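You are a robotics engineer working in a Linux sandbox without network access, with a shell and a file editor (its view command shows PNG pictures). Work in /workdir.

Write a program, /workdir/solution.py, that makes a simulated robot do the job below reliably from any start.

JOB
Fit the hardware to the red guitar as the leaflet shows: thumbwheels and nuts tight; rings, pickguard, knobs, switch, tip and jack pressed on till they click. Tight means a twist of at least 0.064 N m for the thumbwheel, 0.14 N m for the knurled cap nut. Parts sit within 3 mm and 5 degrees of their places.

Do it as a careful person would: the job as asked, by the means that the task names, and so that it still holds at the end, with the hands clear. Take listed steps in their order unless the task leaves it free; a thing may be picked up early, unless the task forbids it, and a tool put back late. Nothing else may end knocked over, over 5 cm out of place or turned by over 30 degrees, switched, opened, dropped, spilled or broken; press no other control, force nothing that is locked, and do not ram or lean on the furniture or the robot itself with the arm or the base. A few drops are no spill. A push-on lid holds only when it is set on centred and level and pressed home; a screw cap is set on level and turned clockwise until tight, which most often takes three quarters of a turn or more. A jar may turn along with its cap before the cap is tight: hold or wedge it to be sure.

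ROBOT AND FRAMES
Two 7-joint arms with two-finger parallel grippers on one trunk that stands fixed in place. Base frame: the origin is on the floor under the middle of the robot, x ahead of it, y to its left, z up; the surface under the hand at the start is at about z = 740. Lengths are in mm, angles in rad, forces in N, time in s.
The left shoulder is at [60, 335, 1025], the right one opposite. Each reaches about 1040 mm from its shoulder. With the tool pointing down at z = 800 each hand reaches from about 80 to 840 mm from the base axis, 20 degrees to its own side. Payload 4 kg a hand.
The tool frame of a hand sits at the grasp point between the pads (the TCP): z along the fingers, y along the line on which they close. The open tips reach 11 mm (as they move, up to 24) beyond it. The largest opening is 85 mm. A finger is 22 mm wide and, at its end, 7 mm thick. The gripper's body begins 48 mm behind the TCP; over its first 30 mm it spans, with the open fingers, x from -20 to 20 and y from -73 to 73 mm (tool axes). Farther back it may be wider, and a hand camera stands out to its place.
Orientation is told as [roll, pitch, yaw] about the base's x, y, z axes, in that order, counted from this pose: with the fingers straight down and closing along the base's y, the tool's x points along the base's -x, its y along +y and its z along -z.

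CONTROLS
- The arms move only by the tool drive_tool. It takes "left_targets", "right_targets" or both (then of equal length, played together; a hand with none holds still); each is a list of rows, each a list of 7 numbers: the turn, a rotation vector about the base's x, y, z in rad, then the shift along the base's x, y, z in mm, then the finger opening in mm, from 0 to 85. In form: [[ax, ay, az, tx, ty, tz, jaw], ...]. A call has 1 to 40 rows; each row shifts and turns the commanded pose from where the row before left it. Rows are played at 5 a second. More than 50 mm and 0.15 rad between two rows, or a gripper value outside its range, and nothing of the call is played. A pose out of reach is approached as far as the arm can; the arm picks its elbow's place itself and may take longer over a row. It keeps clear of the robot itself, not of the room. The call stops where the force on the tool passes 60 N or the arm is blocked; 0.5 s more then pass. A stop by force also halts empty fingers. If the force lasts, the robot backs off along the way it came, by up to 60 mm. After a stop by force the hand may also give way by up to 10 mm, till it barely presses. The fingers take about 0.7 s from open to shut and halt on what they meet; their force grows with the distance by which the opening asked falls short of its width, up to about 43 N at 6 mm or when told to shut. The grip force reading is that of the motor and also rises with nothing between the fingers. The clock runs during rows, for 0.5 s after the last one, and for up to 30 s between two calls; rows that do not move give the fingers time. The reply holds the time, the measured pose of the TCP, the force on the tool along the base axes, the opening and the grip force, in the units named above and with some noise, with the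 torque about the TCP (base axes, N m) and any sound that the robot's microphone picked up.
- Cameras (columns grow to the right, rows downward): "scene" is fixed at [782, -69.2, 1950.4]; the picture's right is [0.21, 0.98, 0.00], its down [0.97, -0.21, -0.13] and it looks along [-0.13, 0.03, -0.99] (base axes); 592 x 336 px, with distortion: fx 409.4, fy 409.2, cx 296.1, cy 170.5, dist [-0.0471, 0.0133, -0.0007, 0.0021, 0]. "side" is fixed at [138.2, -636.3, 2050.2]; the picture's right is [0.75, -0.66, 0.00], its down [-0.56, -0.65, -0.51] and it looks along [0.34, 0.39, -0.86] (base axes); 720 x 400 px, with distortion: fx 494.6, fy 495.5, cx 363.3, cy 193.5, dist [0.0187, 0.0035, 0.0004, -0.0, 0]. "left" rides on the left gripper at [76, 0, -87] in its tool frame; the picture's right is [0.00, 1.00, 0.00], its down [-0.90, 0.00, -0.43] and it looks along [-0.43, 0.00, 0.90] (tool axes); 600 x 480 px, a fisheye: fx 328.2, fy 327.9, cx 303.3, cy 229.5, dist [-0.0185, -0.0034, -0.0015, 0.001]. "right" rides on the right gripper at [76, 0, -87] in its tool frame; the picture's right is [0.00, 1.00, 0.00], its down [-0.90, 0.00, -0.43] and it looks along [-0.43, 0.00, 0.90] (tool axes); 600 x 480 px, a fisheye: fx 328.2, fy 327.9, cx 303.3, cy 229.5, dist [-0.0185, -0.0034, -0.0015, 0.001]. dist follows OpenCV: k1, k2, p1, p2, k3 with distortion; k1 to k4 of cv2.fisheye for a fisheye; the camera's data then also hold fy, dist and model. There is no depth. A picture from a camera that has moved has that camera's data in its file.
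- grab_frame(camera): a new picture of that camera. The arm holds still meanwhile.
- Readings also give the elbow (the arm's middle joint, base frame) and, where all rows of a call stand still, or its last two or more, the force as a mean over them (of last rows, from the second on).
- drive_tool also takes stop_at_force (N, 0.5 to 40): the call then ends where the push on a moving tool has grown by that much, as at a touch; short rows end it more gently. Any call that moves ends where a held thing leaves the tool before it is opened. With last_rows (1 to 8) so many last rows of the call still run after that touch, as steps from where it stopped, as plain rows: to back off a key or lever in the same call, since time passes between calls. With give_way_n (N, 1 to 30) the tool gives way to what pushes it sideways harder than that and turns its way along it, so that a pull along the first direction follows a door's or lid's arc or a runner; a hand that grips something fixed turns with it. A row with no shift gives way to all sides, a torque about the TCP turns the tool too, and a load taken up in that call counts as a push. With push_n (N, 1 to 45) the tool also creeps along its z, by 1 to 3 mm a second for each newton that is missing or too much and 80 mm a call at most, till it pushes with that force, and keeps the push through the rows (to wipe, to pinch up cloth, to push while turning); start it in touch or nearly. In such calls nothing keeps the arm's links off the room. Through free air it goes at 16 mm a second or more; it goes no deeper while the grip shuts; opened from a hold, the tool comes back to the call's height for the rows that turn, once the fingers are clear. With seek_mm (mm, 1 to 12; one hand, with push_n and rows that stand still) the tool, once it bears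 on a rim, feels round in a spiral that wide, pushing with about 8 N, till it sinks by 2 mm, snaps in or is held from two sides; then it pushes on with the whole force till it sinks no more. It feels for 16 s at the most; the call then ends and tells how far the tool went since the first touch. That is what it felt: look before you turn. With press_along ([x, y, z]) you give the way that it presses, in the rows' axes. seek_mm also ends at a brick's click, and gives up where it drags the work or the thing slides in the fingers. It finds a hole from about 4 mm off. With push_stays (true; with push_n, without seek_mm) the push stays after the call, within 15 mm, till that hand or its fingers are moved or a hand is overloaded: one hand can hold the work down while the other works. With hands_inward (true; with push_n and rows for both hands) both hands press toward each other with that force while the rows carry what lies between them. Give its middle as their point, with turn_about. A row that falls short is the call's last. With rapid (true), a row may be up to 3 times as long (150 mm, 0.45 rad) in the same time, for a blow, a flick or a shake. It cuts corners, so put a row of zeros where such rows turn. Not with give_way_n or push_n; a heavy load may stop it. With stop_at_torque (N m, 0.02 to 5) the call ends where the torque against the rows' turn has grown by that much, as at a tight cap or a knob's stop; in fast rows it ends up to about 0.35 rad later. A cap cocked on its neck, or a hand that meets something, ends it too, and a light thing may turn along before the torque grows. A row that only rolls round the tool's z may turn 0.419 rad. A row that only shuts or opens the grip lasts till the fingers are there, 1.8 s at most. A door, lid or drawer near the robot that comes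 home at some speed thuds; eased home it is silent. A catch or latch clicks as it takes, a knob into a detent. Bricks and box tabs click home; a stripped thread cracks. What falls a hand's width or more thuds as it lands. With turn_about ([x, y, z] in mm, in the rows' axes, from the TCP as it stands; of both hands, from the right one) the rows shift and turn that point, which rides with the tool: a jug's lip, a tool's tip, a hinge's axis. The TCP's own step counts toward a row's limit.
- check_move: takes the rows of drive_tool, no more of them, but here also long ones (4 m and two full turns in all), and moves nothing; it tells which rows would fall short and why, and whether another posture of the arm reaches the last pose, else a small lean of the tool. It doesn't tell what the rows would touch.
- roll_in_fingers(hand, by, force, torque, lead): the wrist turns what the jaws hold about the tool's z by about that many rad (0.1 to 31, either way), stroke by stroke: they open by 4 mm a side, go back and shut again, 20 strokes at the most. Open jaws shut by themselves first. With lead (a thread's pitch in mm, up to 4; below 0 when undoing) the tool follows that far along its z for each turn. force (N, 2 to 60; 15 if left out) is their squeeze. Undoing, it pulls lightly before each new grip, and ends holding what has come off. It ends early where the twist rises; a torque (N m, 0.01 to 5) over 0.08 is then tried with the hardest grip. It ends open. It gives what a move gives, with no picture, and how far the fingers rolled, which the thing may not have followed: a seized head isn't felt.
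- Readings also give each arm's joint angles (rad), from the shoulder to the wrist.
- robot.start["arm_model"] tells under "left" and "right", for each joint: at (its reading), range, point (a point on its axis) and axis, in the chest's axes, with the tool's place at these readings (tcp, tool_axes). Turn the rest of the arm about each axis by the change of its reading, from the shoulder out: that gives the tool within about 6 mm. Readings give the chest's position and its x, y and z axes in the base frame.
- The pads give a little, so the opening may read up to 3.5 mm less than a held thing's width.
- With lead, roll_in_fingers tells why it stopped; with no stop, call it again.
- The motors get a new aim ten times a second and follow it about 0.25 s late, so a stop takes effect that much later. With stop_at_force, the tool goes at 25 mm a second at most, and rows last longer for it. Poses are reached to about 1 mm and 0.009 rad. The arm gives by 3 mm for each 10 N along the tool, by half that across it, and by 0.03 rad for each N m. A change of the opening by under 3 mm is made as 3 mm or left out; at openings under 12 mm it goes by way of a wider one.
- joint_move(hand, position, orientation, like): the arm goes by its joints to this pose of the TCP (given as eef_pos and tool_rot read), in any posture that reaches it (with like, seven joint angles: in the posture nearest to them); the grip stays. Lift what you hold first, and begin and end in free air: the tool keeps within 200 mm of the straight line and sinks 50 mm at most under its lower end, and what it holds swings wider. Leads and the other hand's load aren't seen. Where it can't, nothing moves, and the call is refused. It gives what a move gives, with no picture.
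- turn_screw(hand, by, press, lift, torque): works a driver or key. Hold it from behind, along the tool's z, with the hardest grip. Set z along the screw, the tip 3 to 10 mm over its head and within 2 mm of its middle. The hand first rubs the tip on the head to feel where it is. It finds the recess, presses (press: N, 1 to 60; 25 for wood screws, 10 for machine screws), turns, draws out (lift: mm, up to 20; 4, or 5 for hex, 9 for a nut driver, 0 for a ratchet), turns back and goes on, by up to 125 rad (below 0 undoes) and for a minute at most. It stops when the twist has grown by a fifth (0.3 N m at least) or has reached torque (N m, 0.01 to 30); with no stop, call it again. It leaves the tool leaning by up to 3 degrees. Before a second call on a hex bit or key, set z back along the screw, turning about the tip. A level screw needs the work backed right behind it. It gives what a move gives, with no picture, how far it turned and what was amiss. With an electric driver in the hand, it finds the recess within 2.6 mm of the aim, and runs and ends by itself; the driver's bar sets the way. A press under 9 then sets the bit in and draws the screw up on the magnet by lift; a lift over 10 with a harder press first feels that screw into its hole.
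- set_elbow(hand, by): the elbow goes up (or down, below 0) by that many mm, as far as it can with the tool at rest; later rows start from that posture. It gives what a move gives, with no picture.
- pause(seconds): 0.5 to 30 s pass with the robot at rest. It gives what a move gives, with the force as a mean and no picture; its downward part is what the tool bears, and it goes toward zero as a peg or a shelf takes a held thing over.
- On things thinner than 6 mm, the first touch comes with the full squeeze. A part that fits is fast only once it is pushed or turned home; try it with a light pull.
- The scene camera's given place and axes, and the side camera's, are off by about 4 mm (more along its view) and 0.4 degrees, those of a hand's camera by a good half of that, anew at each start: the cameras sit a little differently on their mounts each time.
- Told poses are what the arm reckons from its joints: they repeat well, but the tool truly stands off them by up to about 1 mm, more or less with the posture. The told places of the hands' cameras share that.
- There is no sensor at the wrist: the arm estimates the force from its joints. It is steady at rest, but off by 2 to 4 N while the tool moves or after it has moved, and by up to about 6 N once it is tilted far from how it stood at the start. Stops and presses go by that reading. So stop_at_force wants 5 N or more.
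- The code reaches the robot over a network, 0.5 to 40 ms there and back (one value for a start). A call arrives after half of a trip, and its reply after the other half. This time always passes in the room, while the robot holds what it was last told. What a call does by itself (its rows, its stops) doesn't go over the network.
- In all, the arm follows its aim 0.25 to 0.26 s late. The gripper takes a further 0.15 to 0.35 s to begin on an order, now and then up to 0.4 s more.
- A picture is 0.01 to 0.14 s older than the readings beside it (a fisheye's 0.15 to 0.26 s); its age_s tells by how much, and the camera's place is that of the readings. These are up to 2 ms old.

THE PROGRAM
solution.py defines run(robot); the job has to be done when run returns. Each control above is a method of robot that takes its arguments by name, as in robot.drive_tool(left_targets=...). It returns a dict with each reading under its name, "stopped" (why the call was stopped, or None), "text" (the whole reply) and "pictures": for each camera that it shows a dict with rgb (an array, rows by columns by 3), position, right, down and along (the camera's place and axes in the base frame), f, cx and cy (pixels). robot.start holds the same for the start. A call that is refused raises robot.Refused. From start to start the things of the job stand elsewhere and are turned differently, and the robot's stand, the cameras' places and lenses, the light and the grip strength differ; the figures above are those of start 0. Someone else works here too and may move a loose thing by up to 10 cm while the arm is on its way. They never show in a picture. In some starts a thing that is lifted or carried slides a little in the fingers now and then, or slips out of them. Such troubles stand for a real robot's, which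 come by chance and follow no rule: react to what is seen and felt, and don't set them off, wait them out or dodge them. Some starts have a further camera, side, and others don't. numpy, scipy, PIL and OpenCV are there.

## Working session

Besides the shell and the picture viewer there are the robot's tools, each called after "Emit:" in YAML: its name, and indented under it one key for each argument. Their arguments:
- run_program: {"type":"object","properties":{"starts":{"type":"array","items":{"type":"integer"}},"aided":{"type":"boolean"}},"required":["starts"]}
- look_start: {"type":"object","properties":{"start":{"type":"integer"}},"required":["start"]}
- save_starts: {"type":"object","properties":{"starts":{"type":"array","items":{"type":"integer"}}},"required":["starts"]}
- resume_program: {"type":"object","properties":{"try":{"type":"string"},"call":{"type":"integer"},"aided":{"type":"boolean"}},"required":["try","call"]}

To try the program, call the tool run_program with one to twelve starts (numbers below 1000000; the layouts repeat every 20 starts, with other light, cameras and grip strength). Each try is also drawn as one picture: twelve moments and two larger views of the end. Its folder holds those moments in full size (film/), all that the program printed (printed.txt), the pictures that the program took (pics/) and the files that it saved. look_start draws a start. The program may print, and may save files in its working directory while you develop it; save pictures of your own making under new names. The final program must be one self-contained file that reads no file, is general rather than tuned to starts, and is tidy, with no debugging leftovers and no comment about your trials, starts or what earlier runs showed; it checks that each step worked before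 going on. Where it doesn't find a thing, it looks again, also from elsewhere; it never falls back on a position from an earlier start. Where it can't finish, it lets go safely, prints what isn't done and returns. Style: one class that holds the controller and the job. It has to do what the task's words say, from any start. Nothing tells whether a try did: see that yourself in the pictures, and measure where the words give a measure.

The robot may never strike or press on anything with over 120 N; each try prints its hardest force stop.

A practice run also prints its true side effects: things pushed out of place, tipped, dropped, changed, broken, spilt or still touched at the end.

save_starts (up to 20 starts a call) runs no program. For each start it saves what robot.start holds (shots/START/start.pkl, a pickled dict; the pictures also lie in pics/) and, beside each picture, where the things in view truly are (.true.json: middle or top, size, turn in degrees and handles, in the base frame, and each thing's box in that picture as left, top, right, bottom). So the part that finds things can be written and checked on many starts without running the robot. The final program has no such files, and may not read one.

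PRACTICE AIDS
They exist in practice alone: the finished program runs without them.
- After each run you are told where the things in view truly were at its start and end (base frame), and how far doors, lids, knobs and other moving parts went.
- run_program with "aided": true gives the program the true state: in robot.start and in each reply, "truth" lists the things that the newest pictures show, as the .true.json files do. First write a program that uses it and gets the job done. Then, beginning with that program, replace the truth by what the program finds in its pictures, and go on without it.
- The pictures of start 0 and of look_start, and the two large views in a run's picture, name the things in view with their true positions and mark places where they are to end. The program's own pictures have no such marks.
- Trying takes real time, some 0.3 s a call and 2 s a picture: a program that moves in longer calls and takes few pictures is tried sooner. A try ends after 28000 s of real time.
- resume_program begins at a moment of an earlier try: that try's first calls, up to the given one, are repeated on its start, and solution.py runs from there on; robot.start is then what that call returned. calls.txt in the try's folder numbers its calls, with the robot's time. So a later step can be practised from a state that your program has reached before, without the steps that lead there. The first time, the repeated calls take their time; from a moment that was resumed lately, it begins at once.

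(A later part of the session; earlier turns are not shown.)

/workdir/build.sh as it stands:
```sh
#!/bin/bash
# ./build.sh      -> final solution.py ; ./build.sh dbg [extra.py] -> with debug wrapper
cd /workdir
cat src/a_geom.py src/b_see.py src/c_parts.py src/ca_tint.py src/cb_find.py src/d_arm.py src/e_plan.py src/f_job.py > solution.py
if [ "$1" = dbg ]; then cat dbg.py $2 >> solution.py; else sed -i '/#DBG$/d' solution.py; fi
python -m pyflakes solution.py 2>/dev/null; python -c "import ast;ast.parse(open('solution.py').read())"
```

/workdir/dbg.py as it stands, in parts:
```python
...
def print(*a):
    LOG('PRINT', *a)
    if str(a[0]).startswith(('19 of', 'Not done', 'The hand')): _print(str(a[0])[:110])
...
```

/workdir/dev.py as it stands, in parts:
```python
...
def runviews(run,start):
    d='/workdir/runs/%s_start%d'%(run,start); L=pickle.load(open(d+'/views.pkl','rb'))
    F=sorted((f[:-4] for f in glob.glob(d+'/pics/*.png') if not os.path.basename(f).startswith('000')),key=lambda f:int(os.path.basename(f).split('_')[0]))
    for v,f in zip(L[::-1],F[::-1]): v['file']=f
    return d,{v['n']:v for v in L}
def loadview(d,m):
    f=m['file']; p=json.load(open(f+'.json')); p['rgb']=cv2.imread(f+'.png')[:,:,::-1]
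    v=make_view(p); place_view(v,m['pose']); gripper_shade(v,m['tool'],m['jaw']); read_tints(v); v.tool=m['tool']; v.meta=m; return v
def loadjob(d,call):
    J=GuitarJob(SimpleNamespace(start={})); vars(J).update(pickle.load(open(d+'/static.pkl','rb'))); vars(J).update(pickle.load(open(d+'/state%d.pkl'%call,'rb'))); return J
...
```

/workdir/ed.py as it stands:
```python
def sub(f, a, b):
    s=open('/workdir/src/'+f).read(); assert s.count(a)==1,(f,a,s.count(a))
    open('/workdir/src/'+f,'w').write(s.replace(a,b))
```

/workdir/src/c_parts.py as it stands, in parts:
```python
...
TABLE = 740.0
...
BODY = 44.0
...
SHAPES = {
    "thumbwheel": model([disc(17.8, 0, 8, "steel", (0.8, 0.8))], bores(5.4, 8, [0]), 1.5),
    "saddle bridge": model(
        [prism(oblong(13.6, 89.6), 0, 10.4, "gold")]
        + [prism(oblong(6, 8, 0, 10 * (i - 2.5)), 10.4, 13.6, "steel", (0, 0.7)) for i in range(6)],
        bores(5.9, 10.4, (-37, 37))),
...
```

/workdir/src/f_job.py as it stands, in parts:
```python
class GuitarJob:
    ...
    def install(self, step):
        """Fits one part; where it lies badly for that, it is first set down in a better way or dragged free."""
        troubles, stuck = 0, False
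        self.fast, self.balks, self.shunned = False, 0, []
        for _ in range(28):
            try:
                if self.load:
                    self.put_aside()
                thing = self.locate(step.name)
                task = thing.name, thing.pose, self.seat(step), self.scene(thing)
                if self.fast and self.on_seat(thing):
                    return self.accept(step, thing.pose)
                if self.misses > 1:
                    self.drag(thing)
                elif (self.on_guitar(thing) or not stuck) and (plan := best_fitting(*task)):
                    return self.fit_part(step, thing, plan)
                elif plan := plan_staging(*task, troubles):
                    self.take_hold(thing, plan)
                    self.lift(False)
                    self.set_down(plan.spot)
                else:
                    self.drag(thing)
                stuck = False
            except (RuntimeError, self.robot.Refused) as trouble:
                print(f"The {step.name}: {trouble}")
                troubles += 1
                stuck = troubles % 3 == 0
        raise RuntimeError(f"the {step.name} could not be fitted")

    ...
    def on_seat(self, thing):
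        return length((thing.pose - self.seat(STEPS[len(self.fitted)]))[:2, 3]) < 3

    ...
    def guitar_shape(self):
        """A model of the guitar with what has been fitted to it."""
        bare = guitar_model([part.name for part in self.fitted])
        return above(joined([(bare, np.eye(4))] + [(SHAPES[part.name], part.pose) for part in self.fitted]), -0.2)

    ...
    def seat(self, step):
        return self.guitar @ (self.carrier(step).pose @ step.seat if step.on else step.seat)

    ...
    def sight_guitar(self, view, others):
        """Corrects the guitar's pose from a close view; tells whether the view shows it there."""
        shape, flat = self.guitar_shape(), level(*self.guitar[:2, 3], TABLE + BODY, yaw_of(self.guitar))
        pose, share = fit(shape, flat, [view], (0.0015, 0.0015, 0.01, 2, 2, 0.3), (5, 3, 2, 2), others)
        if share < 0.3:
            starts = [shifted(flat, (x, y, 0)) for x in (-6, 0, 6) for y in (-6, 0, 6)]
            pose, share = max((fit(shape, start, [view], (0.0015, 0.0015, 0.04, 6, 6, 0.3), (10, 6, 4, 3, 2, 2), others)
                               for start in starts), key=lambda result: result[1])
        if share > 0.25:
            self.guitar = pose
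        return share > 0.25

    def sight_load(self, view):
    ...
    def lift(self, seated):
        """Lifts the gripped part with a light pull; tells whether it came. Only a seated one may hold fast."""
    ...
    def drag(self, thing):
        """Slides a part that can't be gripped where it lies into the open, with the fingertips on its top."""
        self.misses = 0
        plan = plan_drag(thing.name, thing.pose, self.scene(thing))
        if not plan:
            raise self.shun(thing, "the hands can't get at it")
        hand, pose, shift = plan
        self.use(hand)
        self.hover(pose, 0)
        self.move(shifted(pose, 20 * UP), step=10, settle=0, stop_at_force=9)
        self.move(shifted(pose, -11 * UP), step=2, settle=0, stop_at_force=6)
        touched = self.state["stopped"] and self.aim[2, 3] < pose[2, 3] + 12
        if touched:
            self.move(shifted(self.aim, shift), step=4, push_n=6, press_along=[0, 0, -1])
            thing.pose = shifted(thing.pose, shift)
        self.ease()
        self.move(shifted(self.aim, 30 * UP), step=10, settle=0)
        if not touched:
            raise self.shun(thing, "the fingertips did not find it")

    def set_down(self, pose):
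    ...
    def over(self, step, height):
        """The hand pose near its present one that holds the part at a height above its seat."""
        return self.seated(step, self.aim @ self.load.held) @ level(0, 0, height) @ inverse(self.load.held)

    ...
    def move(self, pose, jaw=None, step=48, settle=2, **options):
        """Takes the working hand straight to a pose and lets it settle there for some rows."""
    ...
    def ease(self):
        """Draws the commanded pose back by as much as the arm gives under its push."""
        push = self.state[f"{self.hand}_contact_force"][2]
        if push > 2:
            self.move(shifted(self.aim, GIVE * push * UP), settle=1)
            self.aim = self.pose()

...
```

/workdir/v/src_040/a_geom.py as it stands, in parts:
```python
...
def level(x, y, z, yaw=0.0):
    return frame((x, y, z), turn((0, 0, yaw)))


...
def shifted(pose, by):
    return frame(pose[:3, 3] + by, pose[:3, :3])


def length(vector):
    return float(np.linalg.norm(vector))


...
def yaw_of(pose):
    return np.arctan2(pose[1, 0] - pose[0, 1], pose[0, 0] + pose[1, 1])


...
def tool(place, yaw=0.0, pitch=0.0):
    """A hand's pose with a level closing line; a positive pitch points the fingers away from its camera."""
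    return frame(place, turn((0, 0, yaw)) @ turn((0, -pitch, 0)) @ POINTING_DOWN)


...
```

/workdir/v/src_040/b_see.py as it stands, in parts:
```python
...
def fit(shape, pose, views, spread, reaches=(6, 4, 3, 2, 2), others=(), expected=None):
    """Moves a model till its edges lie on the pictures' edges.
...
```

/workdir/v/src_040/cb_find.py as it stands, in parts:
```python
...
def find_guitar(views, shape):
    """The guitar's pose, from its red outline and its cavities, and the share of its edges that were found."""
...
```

```bash
cd /workdir && python - <<'E'
from ed import sub
sub('f_job.py','''        """Corrects the guitar's pose from a close view; tells whether the view shows it there."""
        shape, flat = self.guitar_shape(), level(*self.guitar[:2, 3], TABLE + BODY, yaw_of(self.guitar))
        pose, share = fit(shape, flat, [view], (0.0015, 0.0015, 0.01, 2, 2, 0.3), (5, 3, 2, 2), others)
        if share < 0.3:
            starts = [shifted(flat, (x, y, 0)) for x in (-6, 0, 6) for y in (-6, 0, 6)]
            pose, share = max((fit(shape, start, [view], (0.0015, 0.0015, 0.04, 6, 6, 0.3), (10, 6, 4, 3, 2, 2), others)
                               for start in starts), key=lambda result: result[1])
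        if share > 0.25:
            self.guitar = pose
        return share > 0.25
''','''        """Corrects the guitar's pose from a close view; tells whether the view shows it about where it was."""
        shape, flat = self.guitar_shape(), level(*self.guitar[:2, 3], TABLE + BODY, yaw_of(self.guitar))
        fits = [fit(shape, flat, [view], (0.0015, 0.0015, 0.01, 2, 2, 0.3), (5, 3, 2, 2), others)]
        if fits[0][1] < 0.42:
            starts = [shifted(flat, (x, y, 0)) for x in (-6, 0, 6) for y in (-6, 0, 6)]
            fits += [fit(shape, start, [view], (0.0015, 0.0015, 0.04, 6, 6, 0.3), (10, 6, 4, 3, 2, 2), others)
                     for start in starts + [find_guitar([view], shape)[0]]]
        pose, share = max(fits, key=lambda result: result[1])
        if share > 0.25:
            self.guitar = pose
        return share > 0.25 and length((pose - flat)[:3, 3]) < 10
''')
sub('f_job.py','''            self.ease()
            self.move(self.over(step, fits.entry + 8), step=5)
''','''            self.ease()
            if not self.lift(True):
                return
            self.move(self.over(step, fits.entry + 8), step=5)
''')
sub('f_job.py','''                if self.fast and self.on_seat(thing):
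''','''                if self.fast and length((thing.pose - self.seat(step))[:3, 3]) < 2.5:
''')
E
cat > m7.py <<'E'
from dev import *
import time
d,V=runviews('044',1003); J=loadjob(d,41); g0=J.guitar.copy()
for n in (94,136,138,222,308):
    J.guitar=g0.copy()
    v=loadview(d,V[n]); others=[(SHAPES['thumbwheel'],v.tool@V[n]['load'][1])]
    t=time.time(); r=J.sight_guitar(v,others); g=J.guitar; print(n,r,g[:3,3].round(1),np.degrees(yaw_of(g)).round(1),round(time.time()-t,1))
# late stages: guitar believed 20 mm and 5 degrees off
for run,s in (('044',1008),('044',1086),('030',211)):
  d,V=runviews(run,s); S=sorted(int(f.split('state')[-1][:-4]) for f in glob.glob(d+'/state*.pkl'))
  out=[]
  for a,b in zip(S,S[1:]):
    J=loadjob(d,a); c=[n for n in sorted(V) if a<n<b and V[n]['load']]
    if not c: continue
    n=c[-1]; v=loadview(d,V[n]); g=V[n]['guitar']; J.guitar=g@level(15,-14,0,.09)
    J.sight_guitar(v,[(SHAPES[V[n]['load'][0]],v.tool@V[n]['load'][1])]); out.append(round(length((J.guitar-g)[:3,3]),1))
  print(run,s,out)
E
python m7.py; grep -E "inspect" runs/044_start10{10,11,27,86,08}/dbg.txt | grep -B0 "s1.00" | awk '{print}' | grep -E "(78[0-9]|79[0-9]|80[0-9]|81[0-9]|82[0-9])\.[0-9]\] y" | cut -c10-190 | head -40
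```

```text
94 True [634.1  36.  783.9] -86.7 0.0
136 False [612.2  27.4 783.2] -93.3 0.4
138 False [612.5  27.2 783.5] -93.3 0.5
222 False [612.1  27.4 783.6] -93.4 0.5
308 False [612.1  27.2 783.5] -93.4 0.5
044 1008 [0.1, 0.0, 0.1, 0.1, 0.0, 0.1, 0.1, 0.0, 0.1, 0.0, 0.0, 0.0, 20.5, 0.2, 0.4, 0.2, 0.3, 2.1, 0.3]
044 1086 [0.1, 0.0, 0.3, 0.4, 0.2, 0.1, 0.1, 0.2, 0.1, 0.2, 0.0, 0.0, 20.5, 20.5, 0.1, 0.1, 0.1, 2.9, 0.3]
030 211 [0.1, 0.0, 0.1, 0.1, 0.0, 0.0, 0.3, 0.0, 0.2, 0.2, 0.1, 0.3, 20.5, 0.2, 0.0, 0.4, 0.2, 0.7, 0.6]
start1010/dbg.txt:84 253  inspect thumbwheel [642.8 26.2 790.6] y-20 t0 s1.00 -> thumbwheel [642.5 26.1 788.0] y1 t0 s0.31 [5.7 5.3 8.4 6.0 10.1] ['thumb t179 y159 0.16']
start1010/dbg.txt:243 763  inspect cap nut [564.7 -19.5 808.7] y30 t0 s1.00 -> cap nut [564.8 -19.8 808.6] y1 t0 s0.30 [6.7 5.1 8.7 -10.0 0.0] ['cap n t90 y132 0.18']
start1010/dbg.txt:402 1208  inspect pickup ring [605.7 186.3 787.8] y90 t0 s1.00 -> pickup ring [606.2 186.4 787.8] y90 t0 s0.36 [7.5 5.9 7.4 5.4 16.8] ['picku t180 y-70 0.18']
start1010/dbg.txt:459 1298  inspect pickup ring [605.5 76.1 787.8] y90 t0 s1.00 -> pickup ring [605.8 76.6 787.8] y90 t0 s0.51 [7.9 7.3 6.7 6.4 0.2] ['picku t180 y65 0.22']
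start1010/dbg.txt:513 1389  inspect pickguard [521.5 170.0 789.8] y-90 t0 s1.00 -> pickguard [520.4 170.2 789.8] y-90 t0 s0.48 [8.1 9.5 4.1 8.3 0.0] ['pickg t179 y-164 0.05']
start1010/dbg.txt:663 1626  inspect control knob [493.9 -41.2 802.0] y20 t0 s1.00 -> control knob [494.0 -41.6 802.7] y23 t0 s0.42 [7.3 4.2 8.7 9.2 0.0] ['contr t180 y94 0.09']
start1010/dbg.txt:778 1816  inspect switch [698.6 226.5 788.7] y140 t0 s1.00 -> switch [698.3 226.4 788.7] y143 t0 s0.38 [7.1 6.2 8.6 -10.0 0.0] []
start1011/dbg.txt:84 231  inspect thumbwheel [545.2 -28.3 790.6] y11 t0 s1.00 -> thumbwheel [545.1 -28.3 793.2] y34 t18 s0.25 [4.4 5.6 8.8 5.2 0.0] ['thumb t179 y-66 0.12']
start1011/dbg.txt:242 753  inspect cap nut [467.4 -75.2 809.1] y21 t0 s1.00 -> cap nut [467.7 -75.4 808.5] y-14 t0 s0.23 [5.5 5.1 8.1 -10.0 0.0] ['cap n t91 y136 0.10']
start1011/dbg.txt:393 1203  inspect pickup ring [506.0 130.0 787.8] y91 t0 s1.00 -> pickup ring [506.0 130.3 787.8] y91 t0 s0.47 [8.8 4.8 7.5 8.1 0.0] ['picku t180 y-146 0.18']
start1011/dbg.txt:455 1305  inspect pickguard [421.8 113.5 789.8] y-90 t0 s1.00 -> pickguard [421.6 113.2 789.8] y-90 t0 s0.43 [9.1 6.1 5.1 8.5 0.0] ['pickg t1 y90 0.05']
start1011/dbg.txt:573 1495  inspect control knob [397.4 -49.1 801.9] y11 t0 s1.00 -> control knob [397.8 -49.2 802.6] y-26 t0 s0.30 [5.4 4.1 8.7 8.7 0.0] ['contr t88 y-135 0.06']
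start1011/dbg.txt:630 1582  inspect control knob [397.1 -98.8 802.2] y1 t0 s1.00 -> control knob [397.4 -99.0 802.8] y18 t0 s0.26 [4.8 4.3 8.4 7.9 0.0] ['contr t90 y-140 0.04']
start1011/dbg.txt:693 1681  inspect jack [469.5 -130.0 782.9] y41 t0 s1.00 -> jack [469.1 -129.7 781.5] y41 t0 s0.32 [5.6 7.4 5.3 8.2 0.0] ['jack t178 y-149 0.03']
start1011/dbg.txt:729 1746  inspect switch [598.4 171.9 788.6] y-39 t0 s1.00 -> switch [598.1 171.4 788.6] y-40 t0 s0.33 [7.7 4.8 9.1 -10.0 0.0] []
start1011/dbg.txt:817 1889  inspect switch tip [597.5 171.7 811.2] y11 t0 s1.00 -> switch tip [597.4 172.0 806.2] y15 t0 s0.42 [6.6 6.8 9.3 -10.0 0.0] ['switc t179 y135 0.11']
start1027/dbg.txt:147 458  inspect thumbwheel [607.2 21.9 788.0] y1 t0 s1.00 -> thumbwheel [607.1 22.1 788.0] y16 t0 s0.23 [4.8 4.5 8.6 6.0 8.3] ['thumb t179 y69 0.13']
start1027/dbg.txt:274 836  inspect cap nut [685.4 -22.6 808.8] y1 t0 s1.00 -> cap nut [685.7 -22.9 801.5] y1 t0 s0.23 [6.2 4.4 8.4 -10.0 0.0] ['cap n t90 y0 0.07']
start1027/dbg.txt:464 1342  inspect pickup ring [642.3 182.0 787.8] y91 t0 s1.00 -> pickup ring [642.5 182.2 787.8] y91 t0 s0.50 [7.9 6.2 7.4 7.0 0.0] ['picku t180 y108 0.21']
start1027/dbg.txt:521 1431  inspect pickup ring [643.6 72.5 787.8] y91 t0 s1.00 -> pickup ring [643.9 72.3 787.8] y91 t0 s0.46 [7.7 6.9 6.4 6.6 0.0] ['picku t180 y-24 0.21']
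start1027/dbg.txt:575 1520  inspect pickguard [558.3 164.9 789.8] y-89 t0 s1.00 -> pickguard [557.3 164.9 792.3] y-90 t0 s0.45 [9.1 9.6 3.4 8.5 0.0] ['pickg t0 y90 0.04']
start1027/dbg.txt:666 1678  inspect control knob [532.0 52.7 801.8] y31 t0 s1.00 -> control knob [532.7 53.0 800.4] y34 t0 s0.40 [6.9 4.2 9.0 8.7 0.0] ['contr t179 y-119 0.06']
start1027/dbg.txt:700 1733  inspect control knob [533.5 3.1 801.7] y61 t0 s1.00 -> control knob [533.5 2.8 801.9] y62 t0 s0.41 [7.5 4.1 8.6 8.6 0.0] ['contr t179 y-180 0.08']
start1027/dbg.txt:763 1837  inspect control knob [534.4 -46.7 801.8] y11 t0 s1.00 -> control knob [534.3 -46.6 800.8] y11 t0 s0.33 [7.0 4.1 8.7 8.8 21.6] ['contr t180 y-58 0.08']
start1027/dbg.txt:801 1898  inspect jack [605.2 -77.4 783.1] y21 t0 s1.00 -> jack [604.9 -77.9 781.1] y22 t0 s0.54 [6.6 7.4 7.0 9.3 0.0] ['jack t51 y15 0.08']
start1027/dbg.txt:863 1999  inspect switch [734.3 223.7 788.6] y-9 t0 s1.00 -> switch [734.3 224.0 789.7] y-8 t0 s0.41 [7.0 6.5 8.9 -10.0 0.0] ['switc t41 y-5 0.07']
start1027/dbg.txt:963 2167  inspect switch tip [735.0 223.9 811.0] y131 t0 s1.00 -> switch tip [733.5 223.9 805.9] y131 t0 s0.42 [6.9 6.6 9.2 -10.0 0.0] ['switc t179 y-54 0.09']
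start1086/dbg.txt:115 286  inspect thumbwheel [588.7 -121.9 790.7] y11 t0 s1.00 -> thumbwheel [588.2 -122.1 788.0] y10 t0 s0.25 [4.8 5.2 8.0 5.3 0.0] ['thumb t179 y-151 0.14']
start1086/dbg.txt:245 586  inspect cap nut [667.3 -166.3 808.8] y61 t0 s1.00 -> cap nut [667.2 -166.4 808.4] y61 t0 s0.23 [5.7 5.0 8.1 -10.0 0.0] ['cap n t90 y95 0.11']
start1086/dbg.txt:311 1049  inspect cap nut [585.0 -168.6 809.1] y41 t0 s1.00 -> cap nut [585.3 -168.3 802.4] y25 t0 s0.17 [4.5 4.5 8.1 -10.0 0.0] ['cap n t179 y102 0.06']
start1086/dbg.txt:423 1243  inspect pickup ring [620.3 39.2 787.8] y91 t0 s1.00 -> pickup ring [620.6 39.4 787.8] y91 t0 s0.44 [8.2 5.1 7.3 7.6 0.0] ['picku t180 y-174 0.18']
start1086/dbg.txt:512 1382  inspect pickguard [536.5 21.3 789.8] y-89 t0 s1.00 -> pickguard [535.9 20.9 789.8] y-89 t0 s0.46 [9.0 6.8 5.0 8.3 0.0] ['pickg t175 y-69 0.06']
start1086/dbg.txt:573 1493  inspect control knob [513.3 -92.0 801.9] y71 t0 s1.00 -> control knob [513.2 -92.3 801.9] y80 t0 s0.23 [6.3 4.1 8.6 8.5 34.3] ['contr t84 y38 0.07']
start1086/dbg.txt:633 1587  inspect control knob [514.4 -142.5 801.9] y31 t0 s1.00 -> control knob [514.3 -142.6 800.8] y31 t0 s0.30 [6.1 4.0 8.2 8.3 0.0] ['contr t179 y64 0.07']
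start1086/dbg.txt:703 1695  inspect jack [587.2 -222.6 783.0] y21 t0 s1.00 -> jack [587.2 -222.9 782.6] y21 t0 s0.46 [6.1 7.4 6.4 9.3 0.0] ['jack t50 y18 0.05']
start1086/dbg.txt:851 1939  inspect switch tip [711.6 81.3 810.6] y31 t0 s1.00 -> switch tip [711.7 82.2 805.9] y33 t0 s0.40 [6.7 6.5 9.2 -10.0 0.0] ['switc t178 y86 0.13']
start1008/dbg.txt:81 242  inspect thumbwheel [477.0 41.7 790.6] y60 t0 s1.00 -> thumbwheel [476.7 41.0 788.0] y59 t0 s0.15 [4.1 5.4 8.6 6.3 0.0] ['thumb t90 y134 0.01']
start1008/dbg.txt:119 394  inspect thumbwheel [403.4 41.2 790.7] y10 t0 s1.00 -> thumbwheel [402.4 40.5 788.0] y7 t0 s0.17 [4.5 5.3 8.8 6.2 0.0] []
start1008/dbg.txt:217 726  inspect cap nut [481.6 -4.4 808.9] y30 t0 s1.00 -> cap nut [481.6 -4.5 802.2] y67 t0 s0.21 [6.2 4.3 7.9 -10.0 0.0] ['cap n t89 y89 0.06']
start1008/dbg.txt:250 780  inspect cap nut [399.9 -5.1 808.7] y30 t0 s1.00 -> cap nut [400.0 -5.2 808.9] y6 t0 s0.27 [6.6 4.9 8.4 -10.0 0.0] ['cap n t90 y-47 0.14']
```

```bash
cd /workdir && ./build.sh && grep -c DBG solution.py; awk 'length>120' solution.py; wc -l solution.py; rm -f resume.json; cp -r src v/src_046
```

```text
0
2162 solution.py
```

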